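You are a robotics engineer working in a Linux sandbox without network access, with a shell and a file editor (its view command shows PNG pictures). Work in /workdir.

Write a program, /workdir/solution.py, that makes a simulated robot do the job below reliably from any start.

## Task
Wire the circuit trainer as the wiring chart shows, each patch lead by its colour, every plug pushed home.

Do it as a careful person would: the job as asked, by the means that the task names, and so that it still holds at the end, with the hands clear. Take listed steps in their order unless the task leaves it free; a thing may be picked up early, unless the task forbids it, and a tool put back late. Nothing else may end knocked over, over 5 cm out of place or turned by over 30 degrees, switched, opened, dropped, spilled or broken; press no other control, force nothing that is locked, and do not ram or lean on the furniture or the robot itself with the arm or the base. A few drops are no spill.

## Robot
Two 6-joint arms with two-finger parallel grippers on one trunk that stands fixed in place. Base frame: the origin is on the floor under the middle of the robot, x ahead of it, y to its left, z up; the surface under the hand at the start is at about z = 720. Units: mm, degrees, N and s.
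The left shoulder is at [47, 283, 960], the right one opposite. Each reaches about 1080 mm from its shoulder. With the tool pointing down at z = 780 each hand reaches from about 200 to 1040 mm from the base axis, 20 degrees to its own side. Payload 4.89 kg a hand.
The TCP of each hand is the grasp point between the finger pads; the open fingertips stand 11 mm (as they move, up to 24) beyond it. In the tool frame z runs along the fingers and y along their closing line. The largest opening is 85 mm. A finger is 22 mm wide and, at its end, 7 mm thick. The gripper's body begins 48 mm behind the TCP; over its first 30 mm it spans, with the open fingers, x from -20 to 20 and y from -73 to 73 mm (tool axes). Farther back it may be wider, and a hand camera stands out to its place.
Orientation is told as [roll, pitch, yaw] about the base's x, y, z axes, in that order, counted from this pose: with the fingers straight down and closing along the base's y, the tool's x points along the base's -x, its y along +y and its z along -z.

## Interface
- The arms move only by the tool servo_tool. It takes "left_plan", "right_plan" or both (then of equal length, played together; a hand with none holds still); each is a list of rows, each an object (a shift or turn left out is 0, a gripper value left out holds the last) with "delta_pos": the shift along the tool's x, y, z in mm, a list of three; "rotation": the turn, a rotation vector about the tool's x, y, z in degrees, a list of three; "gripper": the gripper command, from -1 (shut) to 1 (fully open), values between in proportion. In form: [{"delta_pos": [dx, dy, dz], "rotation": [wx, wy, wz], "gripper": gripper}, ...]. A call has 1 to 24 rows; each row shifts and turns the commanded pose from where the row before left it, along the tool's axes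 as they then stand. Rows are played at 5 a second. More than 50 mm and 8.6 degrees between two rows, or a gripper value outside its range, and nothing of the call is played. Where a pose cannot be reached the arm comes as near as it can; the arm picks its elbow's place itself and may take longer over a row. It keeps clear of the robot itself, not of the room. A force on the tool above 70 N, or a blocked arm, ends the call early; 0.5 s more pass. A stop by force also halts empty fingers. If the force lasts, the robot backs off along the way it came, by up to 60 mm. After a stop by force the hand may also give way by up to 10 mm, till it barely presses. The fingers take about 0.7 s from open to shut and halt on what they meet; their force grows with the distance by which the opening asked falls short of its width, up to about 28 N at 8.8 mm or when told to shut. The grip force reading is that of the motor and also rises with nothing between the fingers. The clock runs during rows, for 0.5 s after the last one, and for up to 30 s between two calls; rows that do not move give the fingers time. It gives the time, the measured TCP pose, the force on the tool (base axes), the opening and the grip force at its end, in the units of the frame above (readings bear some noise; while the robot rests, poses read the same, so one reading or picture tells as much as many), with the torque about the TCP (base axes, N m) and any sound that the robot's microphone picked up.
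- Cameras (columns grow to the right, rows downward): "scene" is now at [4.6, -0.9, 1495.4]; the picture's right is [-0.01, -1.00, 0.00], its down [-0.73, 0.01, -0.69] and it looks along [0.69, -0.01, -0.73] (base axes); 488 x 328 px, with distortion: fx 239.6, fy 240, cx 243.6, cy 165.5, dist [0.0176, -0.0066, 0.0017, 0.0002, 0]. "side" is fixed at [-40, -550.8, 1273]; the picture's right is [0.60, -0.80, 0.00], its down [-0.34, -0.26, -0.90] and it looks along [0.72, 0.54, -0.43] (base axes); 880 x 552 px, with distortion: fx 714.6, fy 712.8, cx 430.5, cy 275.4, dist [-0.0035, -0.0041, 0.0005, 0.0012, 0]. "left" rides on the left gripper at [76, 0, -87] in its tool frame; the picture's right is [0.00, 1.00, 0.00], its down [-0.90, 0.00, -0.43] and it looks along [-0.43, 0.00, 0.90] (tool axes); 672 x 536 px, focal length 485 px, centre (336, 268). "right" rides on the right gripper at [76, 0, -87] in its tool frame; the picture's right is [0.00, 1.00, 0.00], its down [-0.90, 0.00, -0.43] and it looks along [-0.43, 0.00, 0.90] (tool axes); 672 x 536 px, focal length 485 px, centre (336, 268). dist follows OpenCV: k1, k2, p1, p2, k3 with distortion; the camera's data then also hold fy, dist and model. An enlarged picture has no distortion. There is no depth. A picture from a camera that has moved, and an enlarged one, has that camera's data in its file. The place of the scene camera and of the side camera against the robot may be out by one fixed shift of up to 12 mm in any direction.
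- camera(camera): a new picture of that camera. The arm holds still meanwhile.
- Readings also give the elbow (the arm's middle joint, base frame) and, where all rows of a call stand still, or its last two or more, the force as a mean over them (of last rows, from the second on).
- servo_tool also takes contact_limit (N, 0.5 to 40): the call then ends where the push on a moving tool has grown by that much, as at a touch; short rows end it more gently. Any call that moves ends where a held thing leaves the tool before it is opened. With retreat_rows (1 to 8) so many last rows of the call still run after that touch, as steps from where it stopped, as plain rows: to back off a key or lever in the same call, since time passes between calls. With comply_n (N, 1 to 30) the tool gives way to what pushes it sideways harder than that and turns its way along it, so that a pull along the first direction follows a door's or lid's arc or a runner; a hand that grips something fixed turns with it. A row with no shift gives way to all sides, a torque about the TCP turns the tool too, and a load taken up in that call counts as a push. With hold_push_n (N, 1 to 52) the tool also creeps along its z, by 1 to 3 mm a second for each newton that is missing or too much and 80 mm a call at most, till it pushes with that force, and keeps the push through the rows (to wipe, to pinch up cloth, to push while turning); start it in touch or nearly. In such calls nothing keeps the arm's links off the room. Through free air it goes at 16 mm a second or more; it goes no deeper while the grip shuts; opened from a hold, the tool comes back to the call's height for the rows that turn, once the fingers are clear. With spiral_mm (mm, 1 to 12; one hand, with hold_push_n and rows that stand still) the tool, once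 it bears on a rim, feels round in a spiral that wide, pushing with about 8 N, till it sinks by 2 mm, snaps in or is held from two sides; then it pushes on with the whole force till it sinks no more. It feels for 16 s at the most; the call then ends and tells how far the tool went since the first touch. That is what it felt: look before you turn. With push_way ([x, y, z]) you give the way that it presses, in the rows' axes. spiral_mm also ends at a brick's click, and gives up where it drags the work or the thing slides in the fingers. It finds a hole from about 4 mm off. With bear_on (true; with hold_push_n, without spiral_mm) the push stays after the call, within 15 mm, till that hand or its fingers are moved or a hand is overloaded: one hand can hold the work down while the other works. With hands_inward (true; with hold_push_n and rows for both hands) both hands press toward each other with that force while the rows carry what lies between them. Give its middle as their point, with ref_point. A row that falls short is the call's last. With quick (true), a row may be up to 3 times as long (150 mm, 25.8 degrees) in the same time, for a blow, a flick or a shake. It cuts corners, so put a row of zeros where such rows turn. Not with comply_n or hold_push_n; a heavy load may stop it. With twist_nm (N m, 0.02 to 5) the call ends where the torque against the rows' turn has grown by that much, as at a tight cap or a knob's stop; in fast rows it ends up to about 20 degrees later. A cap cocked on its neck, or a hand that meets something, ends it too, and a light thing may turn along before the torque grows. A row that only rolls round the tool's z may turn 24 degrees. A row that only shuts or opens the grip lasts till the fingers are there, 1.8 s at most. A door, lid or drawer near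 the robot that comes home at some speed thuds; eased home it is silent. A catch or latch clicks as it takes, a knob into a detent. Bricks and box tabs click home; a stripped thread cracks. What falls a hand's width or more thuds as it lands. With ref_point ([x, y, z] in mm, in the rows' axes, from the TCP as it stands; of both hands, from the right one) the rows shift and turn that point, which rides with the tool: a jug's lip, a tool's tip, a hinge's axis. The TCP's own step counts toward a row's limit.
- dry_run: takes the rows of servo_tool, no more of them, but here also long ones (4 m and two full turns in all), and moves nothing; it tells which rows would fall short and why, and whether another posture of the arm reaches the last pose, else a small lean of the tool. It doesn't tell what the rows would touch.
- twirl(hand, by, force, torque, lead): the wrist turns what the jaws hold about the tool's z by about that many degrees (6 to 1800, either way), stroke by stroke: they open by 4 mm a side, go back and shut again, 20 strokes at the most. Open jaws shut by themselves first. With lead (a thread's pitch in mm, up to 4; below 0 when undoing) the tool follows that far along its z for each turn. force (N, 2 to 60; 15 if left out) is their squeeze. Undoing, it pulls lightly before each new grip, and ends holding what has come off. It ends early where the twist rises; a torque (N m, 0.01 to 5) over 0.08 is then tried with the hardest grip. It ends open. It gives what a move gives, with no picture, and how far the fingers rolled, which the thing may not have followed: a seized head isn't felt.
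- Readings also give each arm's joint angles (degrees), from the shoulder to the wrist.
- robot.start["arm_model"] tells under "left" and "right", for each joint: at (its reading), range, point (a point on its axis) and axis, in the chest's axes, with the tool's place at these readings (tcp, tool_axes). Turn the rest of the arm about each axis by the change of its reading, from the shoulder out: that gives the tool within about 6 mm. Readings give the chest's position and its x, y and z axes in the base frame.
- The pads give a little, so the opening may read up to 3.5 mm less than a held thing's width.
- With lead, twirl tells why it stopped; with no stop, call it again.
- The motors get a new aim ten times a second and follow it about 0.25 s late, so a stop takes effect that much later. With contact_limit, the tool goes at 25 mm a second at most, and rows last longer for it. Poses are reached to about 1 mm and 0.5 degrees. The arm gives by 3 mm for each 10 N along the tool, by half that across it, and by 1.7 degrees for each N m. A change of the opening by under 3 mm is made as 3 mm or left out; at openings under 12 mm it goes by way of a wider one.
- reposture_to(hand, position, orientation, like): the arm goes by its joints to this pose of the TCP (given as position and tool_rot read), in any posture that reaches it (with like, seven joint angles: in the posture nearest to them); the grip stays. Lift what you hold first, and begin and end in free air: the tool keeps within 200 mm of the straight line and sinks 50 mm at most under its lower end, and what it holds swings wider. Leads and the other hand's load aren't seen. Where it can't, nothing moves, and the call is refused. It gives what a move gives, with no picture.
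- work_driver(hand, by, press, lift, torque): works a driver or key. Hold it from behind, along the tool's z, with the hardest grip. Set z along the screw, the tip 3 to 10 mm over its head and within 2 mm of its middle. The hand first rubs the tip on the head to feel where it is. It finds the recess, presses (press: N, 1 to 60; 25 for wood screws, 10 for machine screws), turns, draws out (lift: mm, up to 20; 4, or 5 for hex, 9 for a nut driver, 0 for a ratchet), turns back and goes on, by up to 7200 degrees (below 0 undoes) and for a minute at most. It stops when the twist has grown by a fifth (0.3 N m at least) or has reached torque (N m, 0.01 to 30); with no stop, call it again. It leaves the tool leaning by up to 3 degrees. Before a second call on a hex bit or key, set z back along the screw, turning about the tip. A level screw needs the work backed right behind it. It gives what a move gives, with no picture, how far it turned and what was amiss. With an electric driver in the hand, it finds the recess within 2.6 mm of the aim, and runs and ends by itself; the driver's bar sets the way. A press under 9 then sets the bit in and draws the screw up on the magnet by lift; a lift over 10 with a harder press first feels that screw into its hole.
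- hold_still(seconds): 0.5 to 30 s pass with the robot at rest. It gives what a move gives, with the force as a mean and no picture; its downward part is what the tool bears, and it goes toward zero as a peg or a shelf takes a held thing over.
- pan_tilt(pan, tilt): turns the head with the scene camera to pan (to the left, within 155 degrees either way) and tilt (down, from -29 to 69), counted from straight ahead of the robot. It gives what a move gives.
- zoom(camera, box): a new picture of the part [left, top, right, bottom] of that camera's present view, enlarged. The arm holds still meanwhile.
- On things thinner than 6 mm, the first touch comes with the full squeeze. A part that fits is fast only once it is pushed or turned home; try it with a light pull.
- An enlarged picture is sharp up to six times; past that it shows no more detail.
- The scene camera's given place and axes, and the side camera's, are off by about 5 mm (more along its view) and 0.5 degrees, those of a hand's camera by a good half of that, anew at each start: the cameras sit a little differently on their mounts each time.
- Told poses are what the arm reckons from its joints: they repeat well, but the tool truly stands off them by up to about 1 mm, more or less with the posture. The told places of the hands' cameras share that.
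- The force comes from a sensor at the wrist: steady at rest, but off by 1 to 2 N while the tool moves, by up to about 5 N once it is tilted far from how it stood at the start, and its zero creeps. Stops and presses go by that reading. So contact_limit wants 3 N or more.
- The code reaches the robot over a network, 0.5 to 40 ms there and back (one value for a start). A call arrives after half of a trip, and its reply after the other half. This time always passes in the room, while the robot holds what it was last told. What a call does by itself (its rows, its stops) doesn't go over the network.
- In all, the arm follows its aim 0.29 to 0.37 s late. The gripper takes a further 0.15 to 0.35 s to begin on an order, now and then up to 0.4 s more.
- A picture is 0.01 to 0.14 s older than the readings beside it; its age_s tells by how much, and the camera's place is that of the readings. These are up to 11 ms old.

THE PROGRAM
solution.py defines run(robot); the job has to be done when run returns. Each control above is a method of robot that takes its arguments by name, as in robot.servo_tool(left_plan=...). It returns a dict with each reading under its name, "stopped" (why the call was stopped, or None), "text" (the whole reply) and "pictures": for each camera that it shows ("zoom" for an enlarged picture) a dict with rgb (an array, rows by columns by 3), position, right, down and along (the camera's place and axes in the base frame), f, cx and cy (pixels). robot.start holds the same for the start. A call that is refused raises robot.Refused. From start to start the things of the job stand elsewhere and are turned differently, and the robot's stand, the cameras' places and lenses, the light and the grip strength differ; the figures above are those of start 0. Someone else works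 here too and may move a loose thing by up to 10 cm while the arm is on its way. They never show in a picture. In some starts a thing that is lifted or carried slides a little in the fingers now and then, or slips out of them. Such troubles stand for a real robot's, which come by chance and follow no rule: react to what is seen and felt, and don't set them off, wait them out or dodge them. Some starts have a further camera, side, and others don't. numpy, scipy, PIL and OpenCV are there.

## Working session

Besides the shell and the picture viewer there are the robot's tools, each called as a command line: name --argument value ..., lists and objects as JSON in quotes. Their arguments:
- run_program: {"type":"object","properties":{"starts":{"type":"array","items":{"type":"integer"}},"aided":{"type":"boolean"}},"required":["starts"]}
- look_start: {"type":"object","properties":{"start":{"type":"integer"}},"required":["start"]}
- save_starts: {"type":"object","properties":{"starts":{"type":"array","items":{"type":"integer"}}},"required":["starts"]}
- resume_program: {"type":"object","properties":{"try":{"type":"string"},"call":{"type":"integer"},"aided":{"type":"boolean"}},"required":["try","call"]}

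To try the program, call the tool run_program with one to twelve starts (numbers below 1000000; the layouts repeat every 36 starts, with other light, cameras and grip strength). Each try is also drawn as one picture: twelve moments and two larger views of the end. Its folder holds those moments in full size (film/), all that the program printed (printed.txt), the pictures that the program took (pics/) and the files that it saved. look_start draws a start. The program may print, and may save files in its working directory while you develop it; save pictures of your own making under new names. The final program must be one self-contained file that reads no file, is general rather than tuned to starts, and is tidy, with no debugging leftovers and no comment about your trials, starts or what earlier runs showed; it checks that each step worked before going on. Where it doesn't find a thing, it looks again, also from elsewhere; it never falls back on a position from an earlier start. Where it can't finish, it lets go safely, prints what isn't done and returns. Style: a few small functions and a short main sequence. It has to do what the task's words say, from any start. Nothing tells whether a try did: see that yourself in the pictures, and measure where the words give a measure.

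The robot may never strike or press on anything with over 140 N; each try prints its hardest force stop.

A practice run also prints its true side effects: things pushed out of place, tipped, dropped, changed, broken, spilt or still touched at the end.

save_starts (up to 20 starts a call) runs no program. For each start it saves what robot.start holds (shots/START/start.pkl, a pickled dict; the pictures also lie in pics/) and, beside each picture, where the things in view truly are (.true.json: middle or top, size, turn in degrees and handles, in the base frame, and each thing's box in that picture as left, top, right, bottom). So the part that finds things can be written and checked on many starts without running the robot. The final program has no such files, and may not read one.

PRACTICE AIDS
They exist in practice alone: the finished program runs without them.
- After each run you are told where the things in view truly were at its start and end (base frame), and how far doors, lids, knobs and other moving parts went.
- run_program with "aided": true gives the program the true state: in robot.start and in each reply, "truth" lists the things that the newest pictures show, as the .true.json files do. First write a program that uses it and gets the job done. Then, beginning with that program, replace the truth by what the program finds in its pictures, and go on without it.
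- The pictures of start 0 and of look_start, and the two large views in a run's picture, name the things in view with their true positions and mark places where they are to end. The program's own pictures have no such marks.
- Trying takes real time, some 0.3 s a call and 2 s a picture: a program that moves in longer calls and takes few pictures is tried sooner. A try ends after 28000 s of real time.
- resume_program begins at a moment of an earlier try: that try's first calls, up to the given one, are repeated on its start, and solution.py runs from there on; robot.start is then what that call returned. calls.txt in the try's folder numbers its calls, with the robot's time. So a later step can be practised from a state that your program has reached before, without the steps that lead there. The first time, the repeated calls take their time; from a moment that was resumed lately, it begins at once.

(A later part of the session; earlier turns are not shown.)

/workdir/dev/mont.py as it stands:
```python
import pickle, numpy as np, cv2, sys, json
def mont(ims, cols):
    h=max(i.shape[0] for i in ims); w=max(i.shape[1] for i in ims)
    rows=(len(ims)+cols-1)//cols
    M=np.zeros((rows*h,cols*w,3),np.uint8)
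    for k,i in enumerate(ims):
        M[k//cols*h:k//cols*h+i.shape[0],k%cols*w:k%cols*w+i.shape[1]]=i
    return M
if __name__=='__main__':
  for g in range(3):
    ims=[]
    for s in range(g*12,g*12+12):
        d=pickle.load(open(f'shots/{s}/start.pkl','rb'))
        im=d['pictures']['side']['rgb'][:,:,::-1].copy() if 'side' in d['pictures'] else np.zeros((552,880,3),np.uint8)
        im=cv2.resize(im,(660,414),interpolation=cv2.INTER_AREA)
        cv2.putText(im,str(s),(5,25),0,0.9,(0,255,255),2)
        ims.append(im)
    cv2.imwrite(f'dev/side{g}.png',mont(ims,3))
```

View /workdir/dev/side0.png

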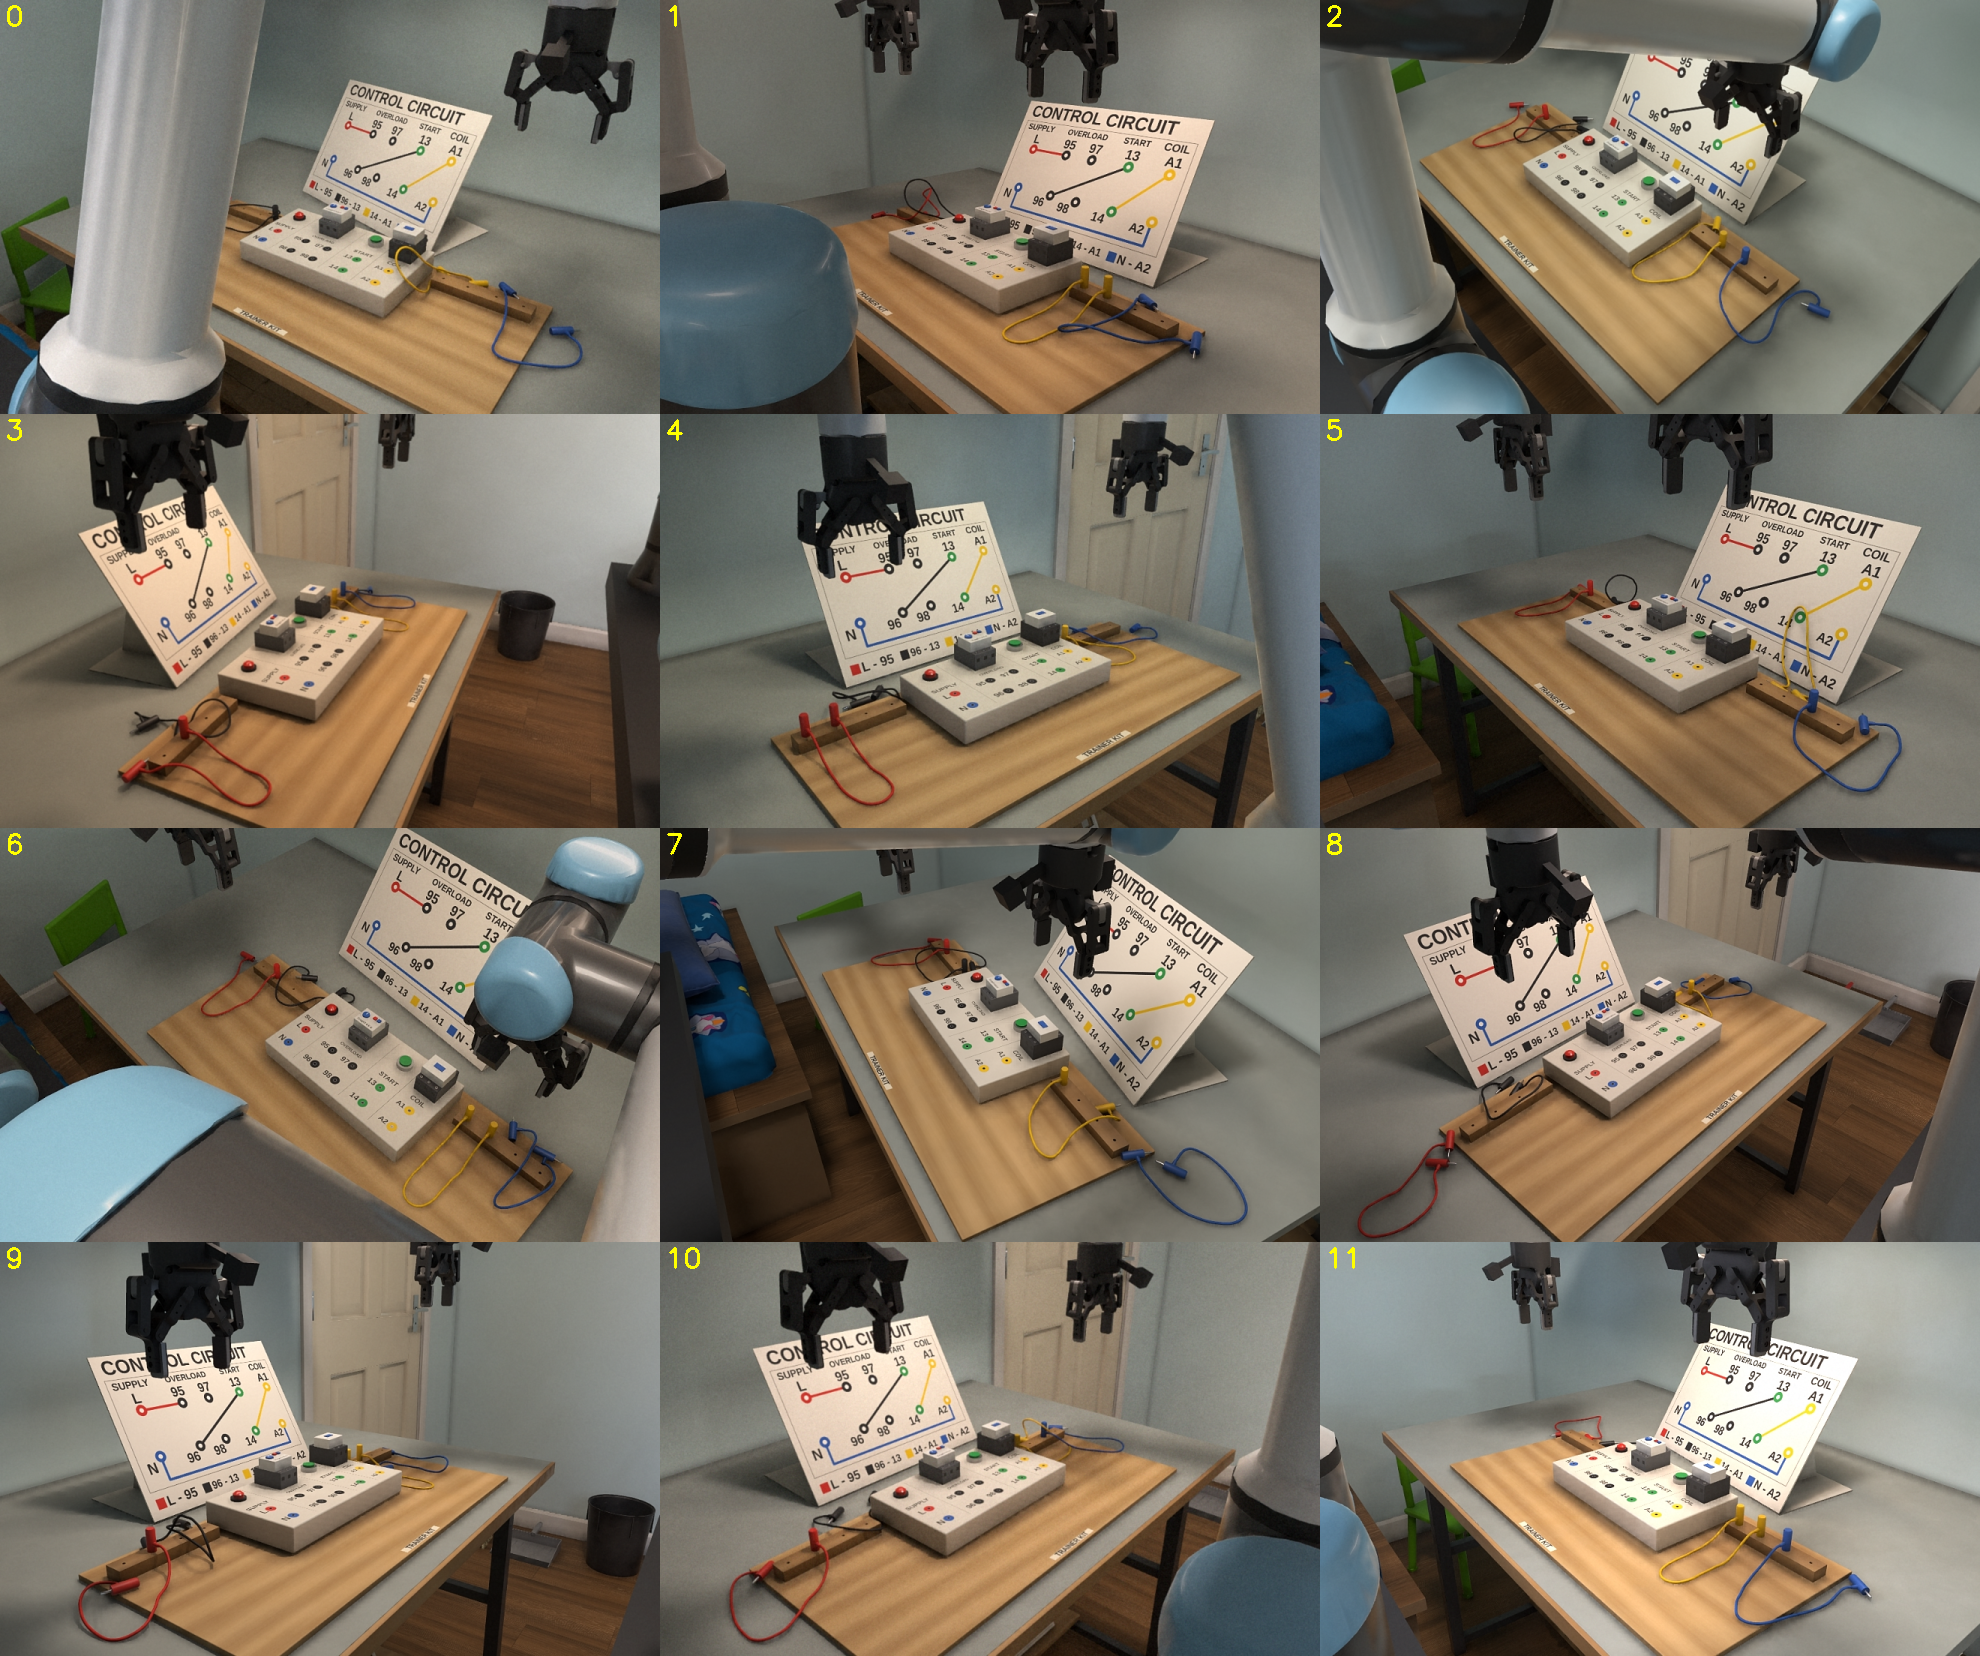

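View /workdir/dev/side1.png

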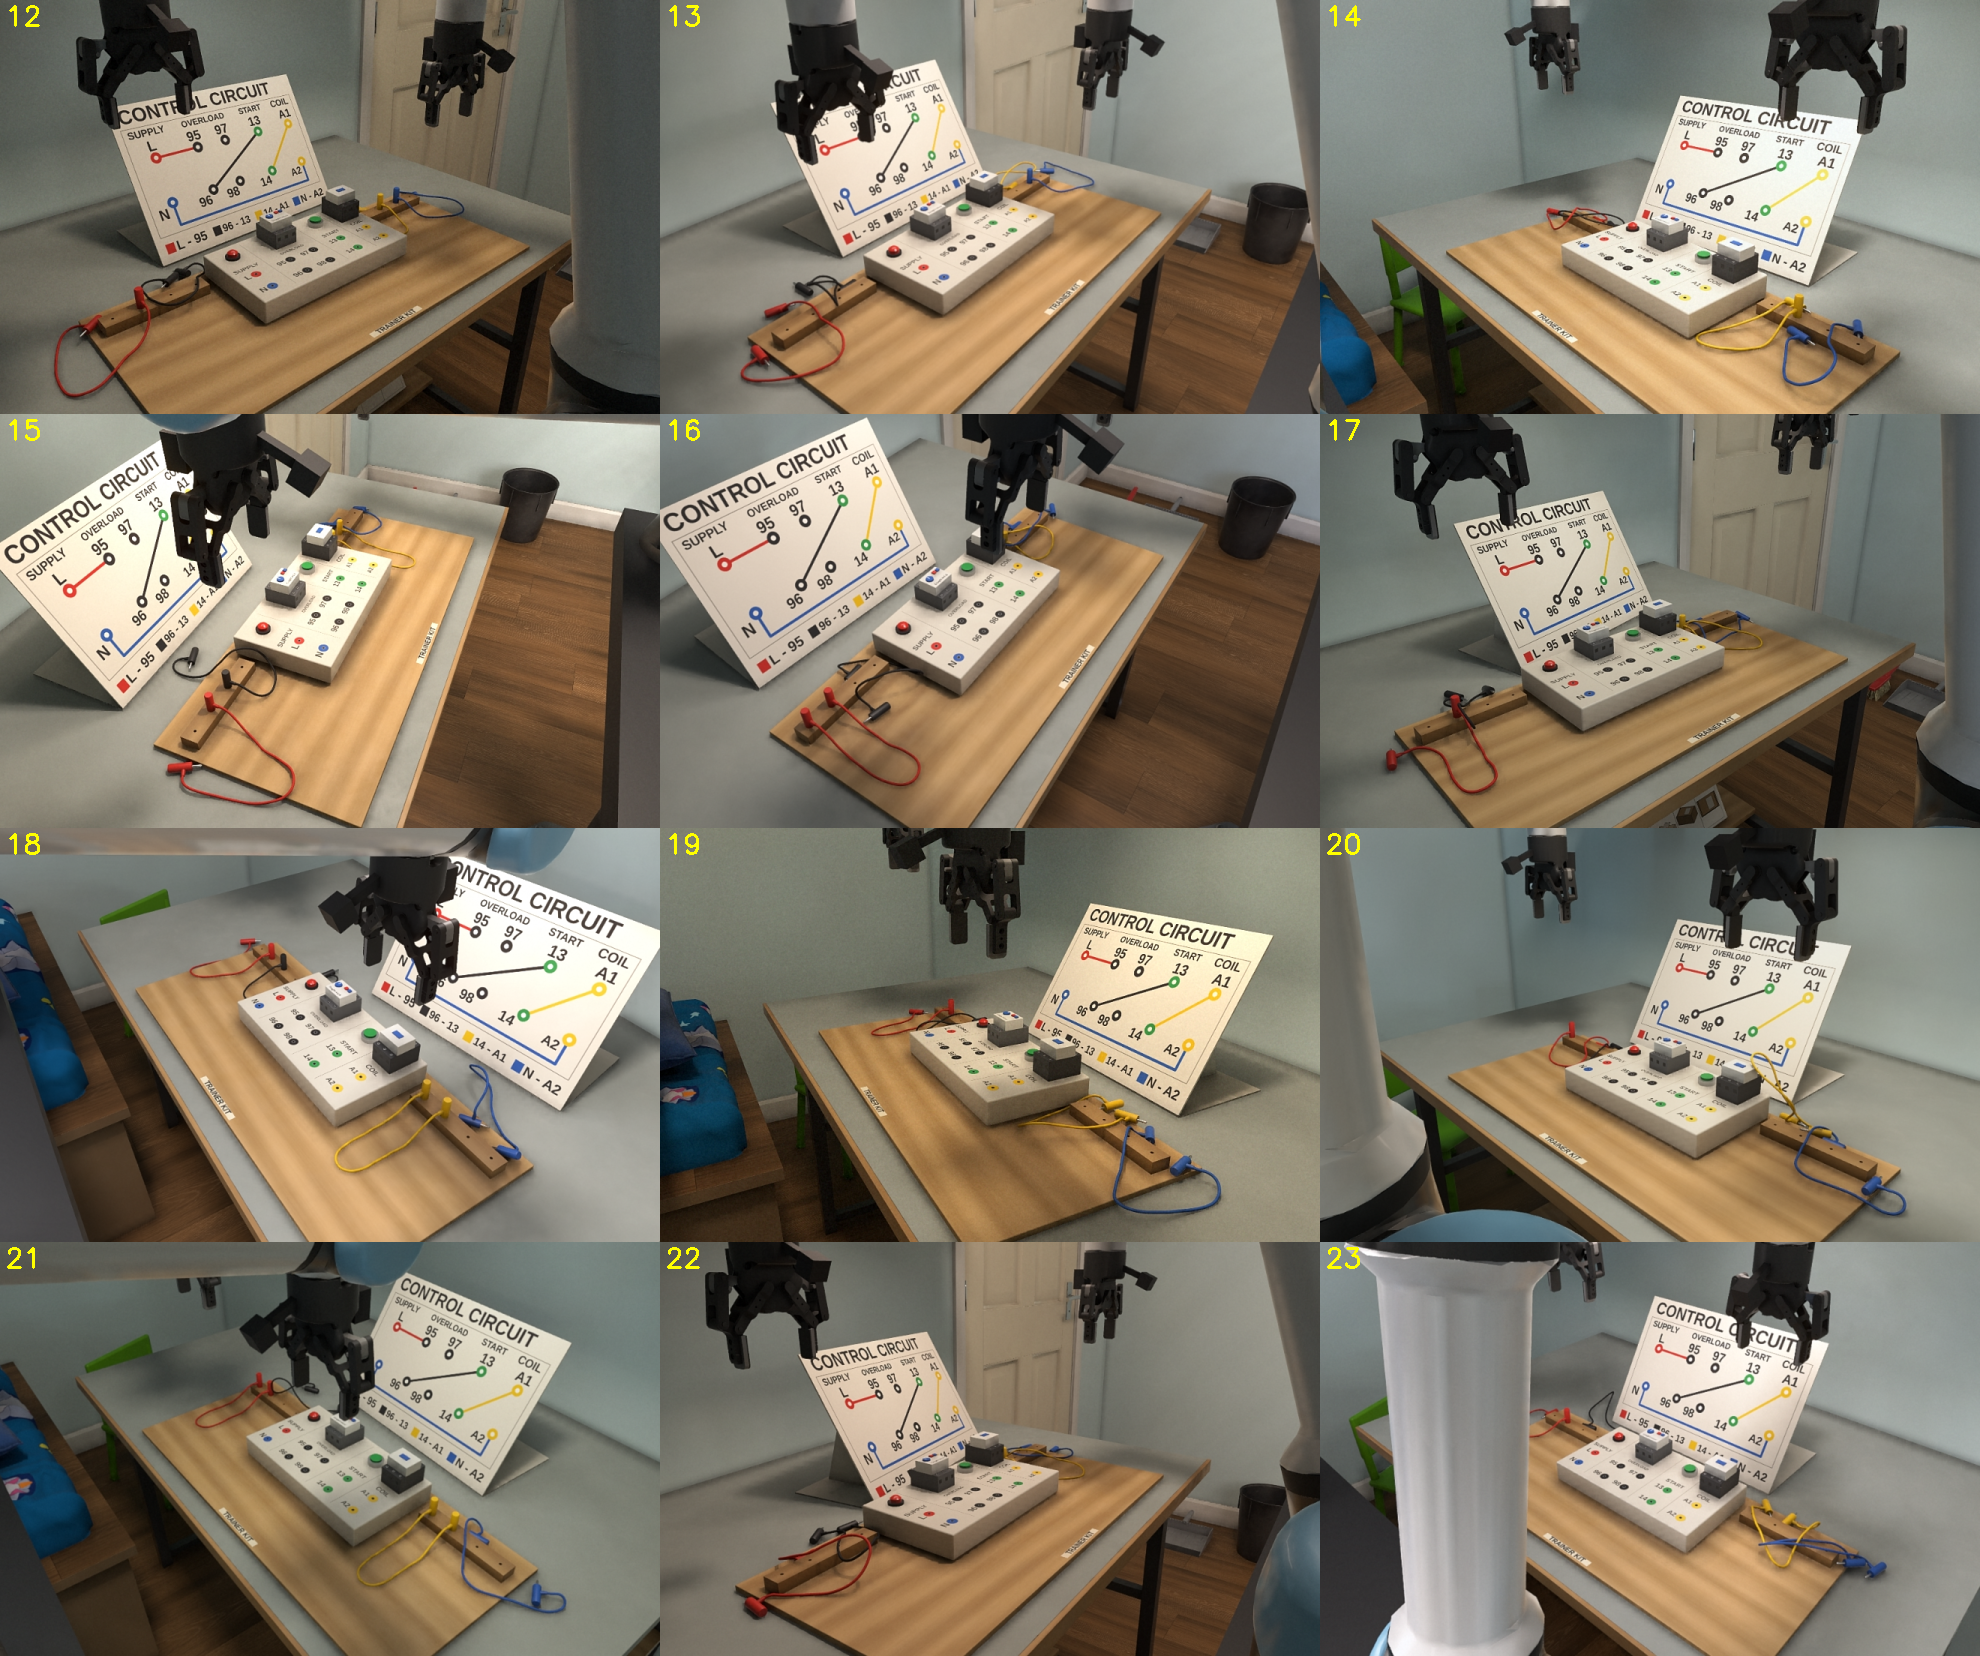

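View /workdir/dev/side2.png

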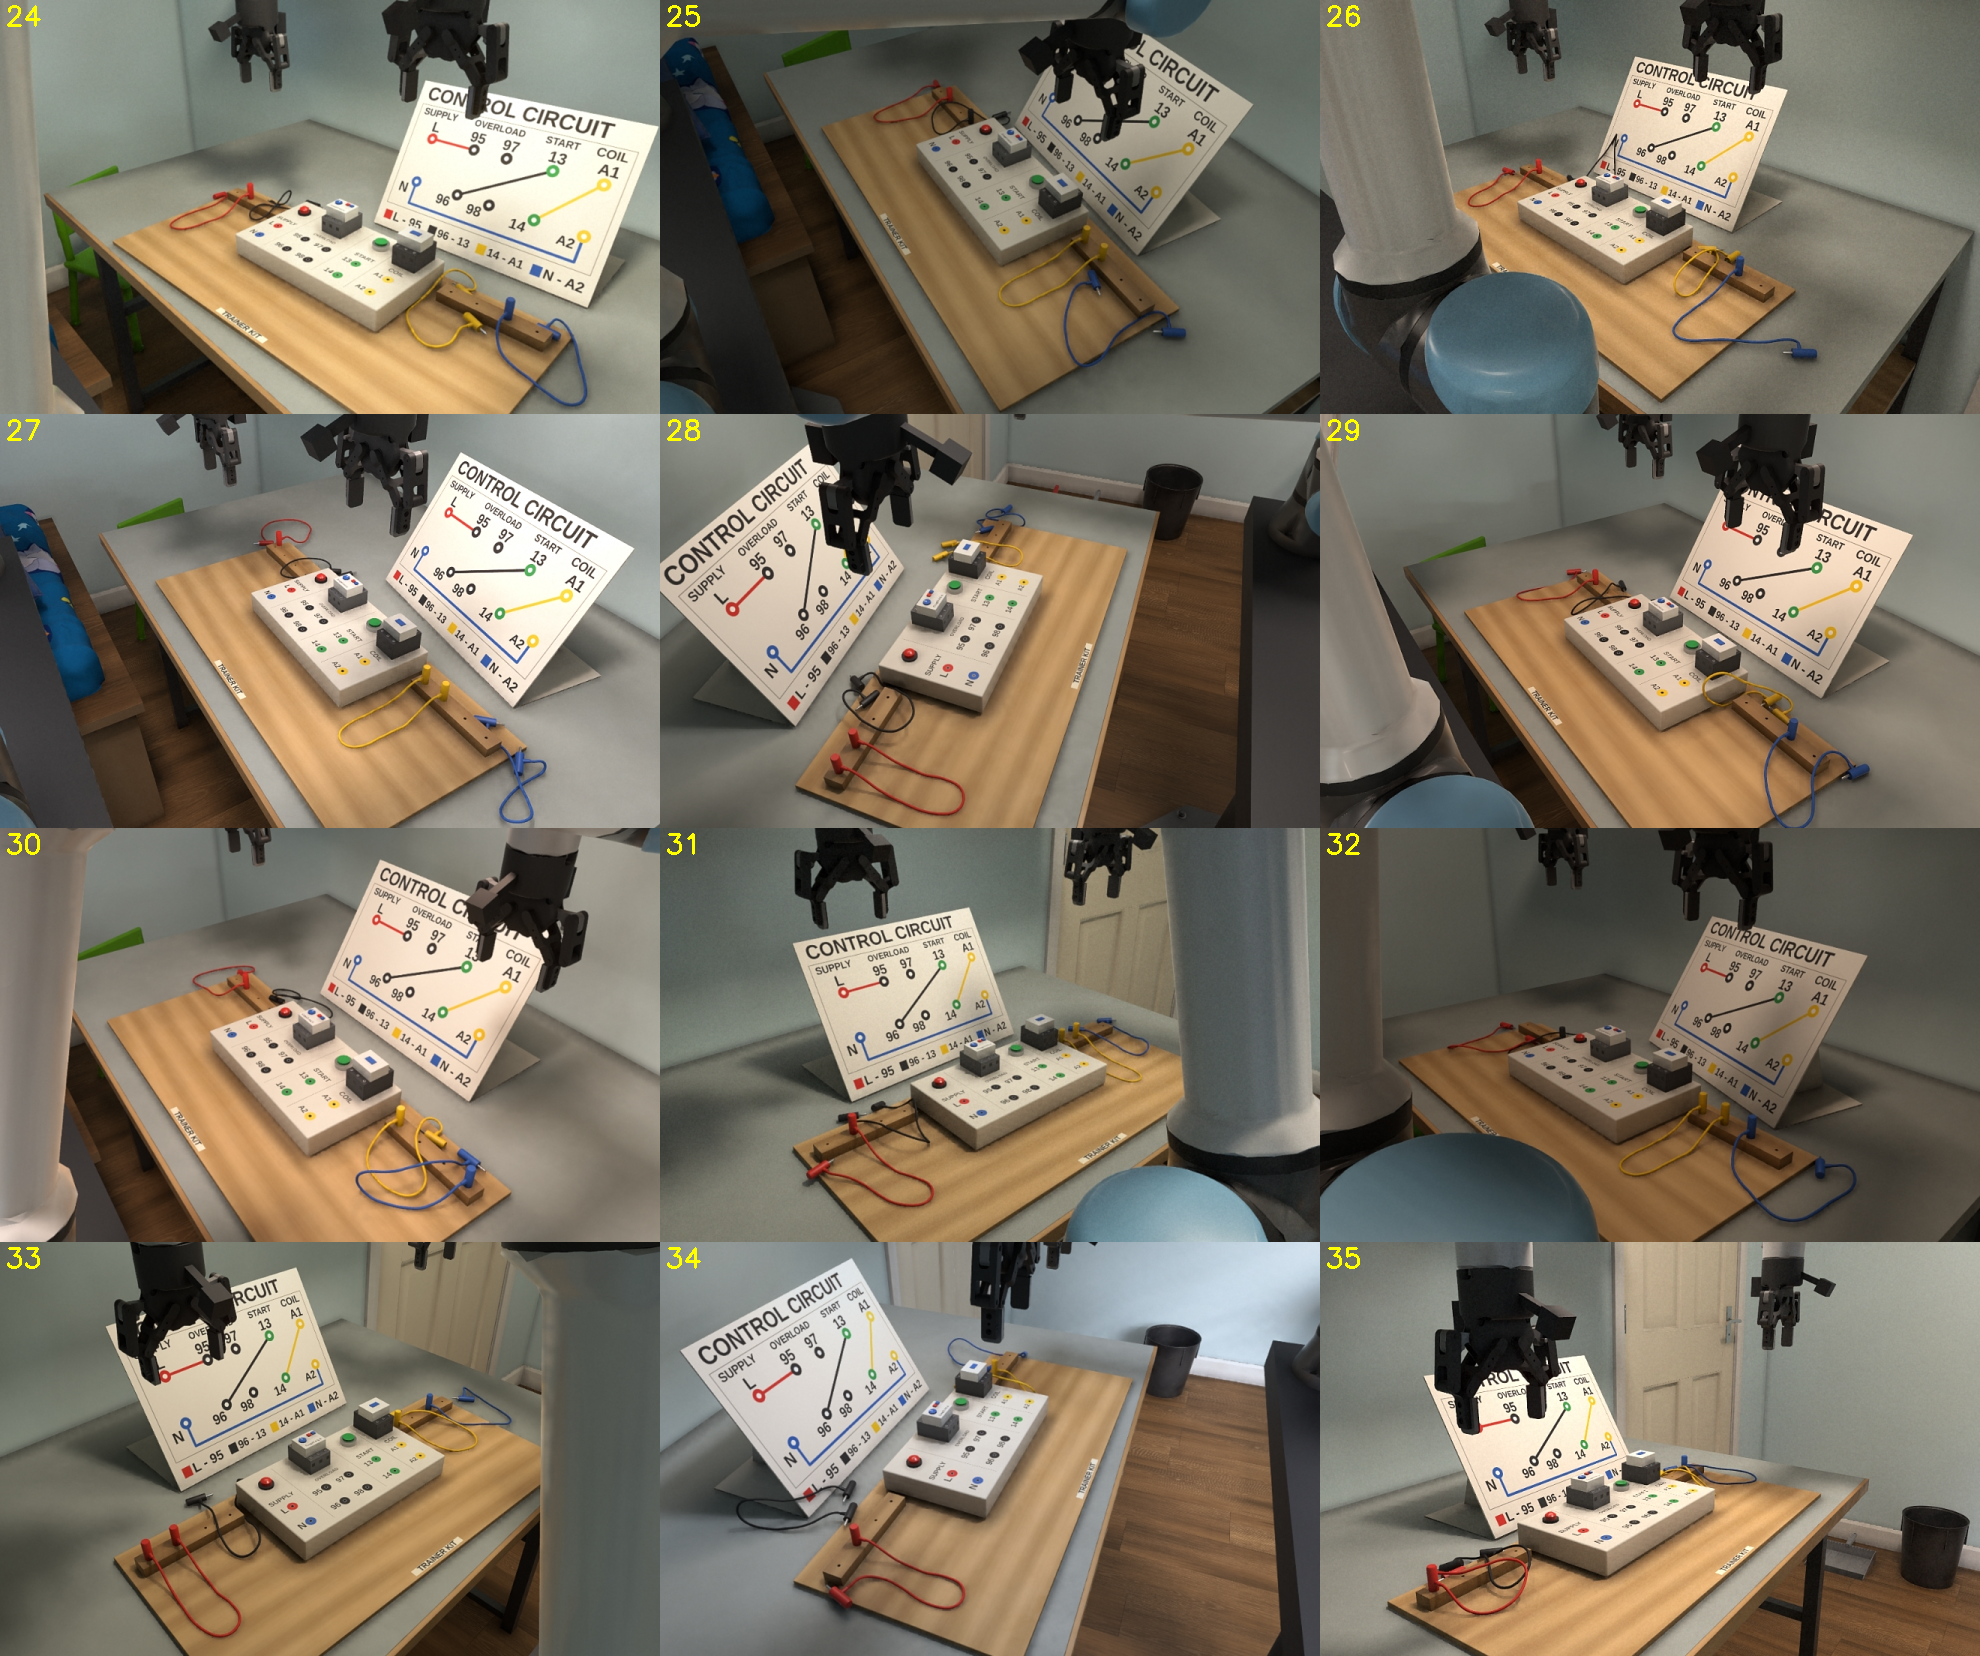

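```bash
cd /workdir; cat > dev/lib0.py <<'E'
import numpy as np, time, pickle, os
from scipy.spatial.transform import Rotation as Rot
R0=np.diag([-1.,1,-1])
def pose(rep,h):
    return np.array(rep[h+'_position'],float), Rot.from_euler('xyz',rep[h+'_tool_rot'],degrees=True).as_matrix()@R0
def ori(roll=0,pitch=0,yaw=0):
    return Rot.from_euler('xyz',[roll,pitch,yaw],degrees=True).as_matrix()@R0
class Bot:
    def __init__(s,robot):
        s.r=robot; s.rep=robot.start; s.log=[]
    def rows(s,h,p,R,step=45,turn=8,grip=None):
        p0,Ra=pose(s.rep,h)
        rv=Rot.from_matrix(Ra.T@R).as_rotvec(degrees=True)
        n=int(max(1,np.ceil(np.linalg.norm(p-p0)/step),np.ceil(np.linalg.norm(rv)/turn)))
        out=[]
        for i in range(n):
            Ri=Ra@Rot.from_rotvec(rv*i/n,degrees=True).as_matrix()
            row={'delta_pos':list(Ri.T@(p-p0)/n),'rotation':list(rv/n)}
            if grip is not None: row['gripper']=grip
            out.append(row)
        return out
    def move(s,h,p,R,step=45,turn=8,grip=None,**kw):
        p=np.array(p,float)
        rows=s.rows(h,p,R,step,turn,grip)
        for i in range(0,len(rows),24):
            t=time.time()
            s.rep=s.r.servo_tool(**{h+'_plan':rows[i:i+24]},**kw)
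            q,Q=pose(s.rep,h)
            print('move',h,len(rows[i:i+24]),'err',np.round(q-p,1),np.round(Rot.from_matrix(Q@R.T).as_rotvec(degrees=True),2),'t',s.rep['t'],'real %.1f'%(time.time()-t),s.rep['stopped'],list(s.rep['pictures']) if 'pictures' in s.rep else None,s.rep[h+'_force'],s.rep[h+'_width'])
            if s.rep['stopped']: break
        return s.rep
    def pic(s,cam,box=None):
        t=time.time()
        r=s.r.camera(camera=cam) if box is None else s.r.zoom(camera=cam,box=box)
        p=r['pictures'][cam if box is None else 'zoom']
        print('pic',cam,'real %.1f'%(time.time()-t),p['rgb'].shape,[k for k in r if k!='pictures'][:8])
        s.log.append((cam,p,{k:v for k,v in s.rep.items() if k not in('pictures',)},r.get('truth')))
        return p
    def save(s,name='log.pkl'):
        pickle.dump(s.log,open(name,'wb'))
E
cat dev/lib0.py > solution.py; cat >> solution.py <<'E'
def run(robot):
    print(os.getcwd(), os.listdir('.'), os.path.exists('/workdir/dev'))
    b=Bot(robot)
    T=robot.start['truth']; print(type(T), T if not isinstance(T,list) else T[:2])
    c=np.array([668,-50,0.])
    b.move('left',c+[-20,60,900],ori()); print(b.rep['text'])
    b.pic('left')
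    b.move('left',c+[-10,100,820],ori())
    b.pic('left')
    b.pic('left',[236,168,436,328])
    b.move('left',c+[80,250,800],ori())
    b.pic('left')
    b.move('left',c+[40,380,790],ori(0,0,40))
    b.pic('left')
    b.move('right',c+[90,-260,830],ori(0,0,0))
    b.pic('right')
    b.move('right',c+[0,-60,900],ori(0,0,0))
    b.pic('right')
    b.pic('scene',[190,60,310,140])
    b.pic('scene',[190,125,310,205])
    b.save()
E
```

```text
(no output)
```

run_program --starts '[0]' --aided true

```text
start 0: the program ran to its end; ended at 11 s after 15 calls; force stops 0; side effects: none; picture: runs/003_start0/film.png
truly, at the start (base frame, mm): red patch lead middle [707.0, 416.0, 734.0]; red patch plug middle [689.0, 352.0, 726.0], turned -175.0 degrees; red patch plug middle [744.0, 319.0, 735.0], turned 119.0 degrees; black patch lead middle [703.0, 220.0, 741.0]; black patch plug middle [748.0, 178.0, 735.0], turned 3.0 degrees; black patch plug middle [723.0, 145.0, 757.0], turned -90.0 degrees; yellow patch lead middle [701.0, -222.0, 763.0]; yellow patch plug middle [752.0, -237.0, 735.0], turned 147.0 degrees; yellow patch plug middle [754.0, -290.0, 735.0], turned 39.0 degrees; blue patch lead middle [665.0, -410.0, 735.0]; blue patch plug middle [769.0, -349.0, 735.0], turned -33.0 degrees; blue patch plug middle [728.0, -452.0, 726.0], turned 40.0 degrees; circuit trainer middle [668.0, -50.0, 778.0], turned -90.0 degrees
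truly, at the end (base frame, mm): red patch lead middle [707.0, 416.0, 734.0]; red patch plug middle [689.0, 352.0, 726.0], turned -175.0 degrees; red patch plug middle [744.0, 319.0, 735.0], turned 119.0 degrees; black patch lead middle [703.0, 220.0, 741.0]; black patch plug middle [748.0, 178.0, 735.0], turned 3.0 degrees; black patch plug middle [723.0, 145.0, 757.0], turned -90.0 degrees; yellow patch lead middle [701.0, -222.0, 763.0]; yellow patch plug middle [752.0, -237.0, 735.0], turned 147.0 degrees; yellow patch plug middle [754.0, -290.0, 735.0], turned 39.0 degrees; blue patch lead middle [665.0, -410.0, 735.0]; blue patch plug middle [769.0, -349.0, 735.0], turned -33.0 degrees; blue patch plug middle [728.0, -452.0, 726.0], turned 40.0 degrees; circuit trainer middle [668.0, -50.0, 778.0], turned -90.0 degrees; trainer kit board middle [613.0, -50.0, 733.0], turned -90.0 degrees; wiring chart middle [955.0, 0.0, 853.0], turned -106.0 degrees
uns/003_start0 ['.link', 'solution.py', 'printed.txt', 'pics'] True
<class 'list'> [{'name': 'red patch lead', 'centre': [707.0, 416.0, 734.0], 'corners': [[682.0, 486.0, 746.0], [703.0, 351.0, 729.0], [739.0, 332.0, 734.0], [696.0, 489.0, 731.0]], 'top_z': 755.0}, {'name': 'red patch plug', 'centre': [689.0, 352.0, 726.0], 'size': [13.0, 13.0, 48.0], 'yaw': -175.0, 'tilt': 90, 'foot_top_z': [719.0, 734.0]}]
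move left 7 err [-0.1  0.1  0.2] [ 0.1  0.1 -0. ] t 2.1 real 1.3 None [] [0.3, -0.1, -0.5] 85.3
t: 2.1
left_position: [647.9, 10.1, 900.2]
left_tool_rot: [0.1, 0.1, 0.0]
left_force: [0.3, -0.1, -0.5]
left_torque: [0.03, 0.07, 0.01]
left_width: 85.3
left_gripper_force: 0.1
left_joint angles: [24.1, 35.7, 0.0, 78.8, 114.4, 90.1, 24.1]
left_elbow: [283.0, 312.1, 1305.2]
right_position: [682.3, -394.9, 1057.9]
right_tool_rot: [0.0, 0.0, 0.0]
right_force: [-0.1, -0.2, -0.5]
right_torque: [0.02, 0.0, 0.01]
right_width: 85.3
right_gripper_force: 0.0
right_joint angles: [-10.1, 16.7, 0.0, 83.1, 99.8, 90.0, -10.1]
right_elbow: [181.1, -435.0, 1367.0]
left joints allow a turn about the tool's z of: [200.0, -150.0]
chest position: [0.2, -0.0, 960.1]
chest axes: [[1.0, -0.0001, 0.0], [0.0001, 1.0, 0.0001], [0.0, -0.0001, 1.0]]
head pan, tilt: [-0.6, 46.7]
pic left real 0.6 (536, 672, 3) ['stopped', 'text', 'taken', 'truth']
move left 3 err [ 0.3  0.1 -0.4] [0.  0.1 0. ] t 3.5 real 0.8 None [] [0.0, -0.2, 0.3] 85.3
pic left real 0.5 (536, 672, 3) ['stopped', 'text', 'taken', 'truth']
pic left real 0.5 (536, 672, 3) ['stopped', 'text', '3.35 times; it has an f, cx and cy of its own', 'truth']
move left 4 err [ 0.   0.2 -0.2] [-0.1  0.1  0. ] t 5.2 real 1.2 None [] [0.3, -0.6, 0.1] 85.3
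pic left real 0.7 (536, 672, 3) ['stopped', 'text', 'taken', 'truth']
move left 6 err [-0.6 -0.1  0.2] [-0.33 -0.54  0.2 ] t 7.1 real 1.2 None [] [0.4, -0.4, -0.3] 85.3
pic left real 0.6 (536, 672, 3) ['stopped', 'text', 'taken', 'truth']
move right 6 err [-0.1 -0.2 -0.2] [0.  0.1 0. ] t 9.2 real 1.3 None [] [-0.3, 0.0, 0.0] 85.3
pic right real 0.6 (536, 672, 3) ['stopped', 'text', 'taken', 'truth']
move right 6 err [-0.2  0.5 -0.4] [-0.1 -0.1 -0. ] t 11.3 real 1.4 None [] [-0.1, -0.3, -0.2] 85.3
pic right real 0.7 (536, 672, 3) ['stopped', 'text', 'taken', 'truth']
pic scene real 0.3 (327, 488, 3) ['stopped', 'text', '4.07 times; it has an f, cx and cy of its own', 'truth']
pic scene real 0.3 (327, 488, 3) ['stopped', 'text', '4.07 times; it has an f, cx and cy of its own', 'truth']
```

```bash
cd /workdir; ls -la runs/003_start0 runs/003_start0/pics | head -60; cat runs/003_start0/calls.txt | cut -c1-200; python3 - <<'E'
import sys; sys.path.insert(0,'dev')
from mont import *
L=pickle.load(open('runs/003_start0/log.pkl','rb'))
cv2.imwrite('dev/a.png',mont([l[1]['rgb'][:,:,::-1] for l in L],3))
E
```

```text
runs/003_start0:
total 9376
drwxr-xr-x 4 agent agent    4096 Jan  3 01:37 .
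drwxr-xr-x 3 agent agent    4096 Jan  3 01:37 ..
-rw-r--r-- 1 agent agent     253 Jan  1  1970 calls.txt
drwxr-xr-x 2 agent agent    4096 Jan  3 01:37 film
-rw-r--r-- 1 agent agent  997507 Jan  1  1970 film.png
-rw-r--r-- 1 agent agent 8572667 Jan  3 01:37 log.pkl
drwxr-xr-x 2 agent agent    4096 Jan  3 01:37 pics
-rw-r--r-- 1 agent agent    2510 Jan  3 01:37 printed.txt
-rw-r--r-- 1 agent agent    2786 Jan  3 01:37 solution.py

runs/003_start0/pics:
total 5124
drwxr-xr-x 2 agent agent   4096 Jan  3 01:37 .
drwxr-xr-x 4 agent agent   4096 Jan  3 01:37 ..
-rw-r--r-- 1 agent agent    194 Jan  1  1970 000_left.json
-rw-r--r-- 1 agent agent 426588 Jan  1  1970 000_left.png
-rw-r--r-- 1 agent agent    189 Jan  1  1970 000_right.json
-rw-r--r-- 1 agent agent 466724 Jan  1  1970 000_right.png
-rw-r--r-- 1 agent agent    267 Jan  1  1970 000_scene.json
-rw-r--r-- 1 agent agent 204014 Jan  1  1970 000_scene.png
-rw-r--r-- 1 agent agent    276 Jan  1  1970 000_side.json
-rw-r--r-- 1 agent agent 780283 Jan  1  1970 000_side.png
-rw-r--r-- 1 agent agent    191 Jan  1  1970 002_left.json
-rw-r--r-- 1 agent agent 433490 Jan  1  1970 002_left.png
-rw-r--r-- 1 agent agent    188 Jan  1  1970 004_left.json
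-rw-r--r-- 1 agent agent 390751 Jan  1  1970 004_left.png
-rw-r--r-- 1 agent agent    189 Jan  1  1970 005_zoom.json
-rw-r--r-- 1 agent agent 341613 Jan  1  1970 005_zoom.png
-rw-r--r-- 1 agent agent    193 Jan  1  1970 008_left.json
-rw-r--r-- 1 agent agent 380240 Jan  1  1970 008_left.png
-rw-r--r-- 1 agent agent    195 Jan  1  1970 010_left.json
-rw-r--r-- 1 agent agent 391081 Jan  1  1970 010_left.png
-rw-r--r-- 1 agent agent    192 Jan  1  1970 012_right.json
-rw-r--r-- 1 agent agent 447092 Jan  1  1970 012_right.png
-rw-r--r-- 1 agent agent    193 Jan  1  1970 015_right.json
-rw-r--r-- 1 agent agent 481439 Jan  1  1970 015_right.png
-rw-r--r-- 1 agent agent    191 Jan  1  1970 016_zoom.json
-rw-r--r-- 1 agent agent 215137 Jan  1  1970 016_zoom.png
-rw-r--r-- 1 agent agent    191 Jan  1  1970 017_zoom.json
-rw-r--r-- 1 agent agent 204790 Jan  1  1970 017_zoom.png
1 2.1 s servo_tool
2 2.2 s camera
3 3.5 s servo_tool
4 3.5 s camera
5 3.5 s zoom
6 5.2 s servo_tool
7 5.2 s camera
8 7.1 s servo_tool
9 7.2 s camera
10 9.2 s servo_tool
11 9.2 s camera
12 11.3 s servo_tool
13 11.3 s camera
14 11.3 s zoom
15 11.4 s zoom
```

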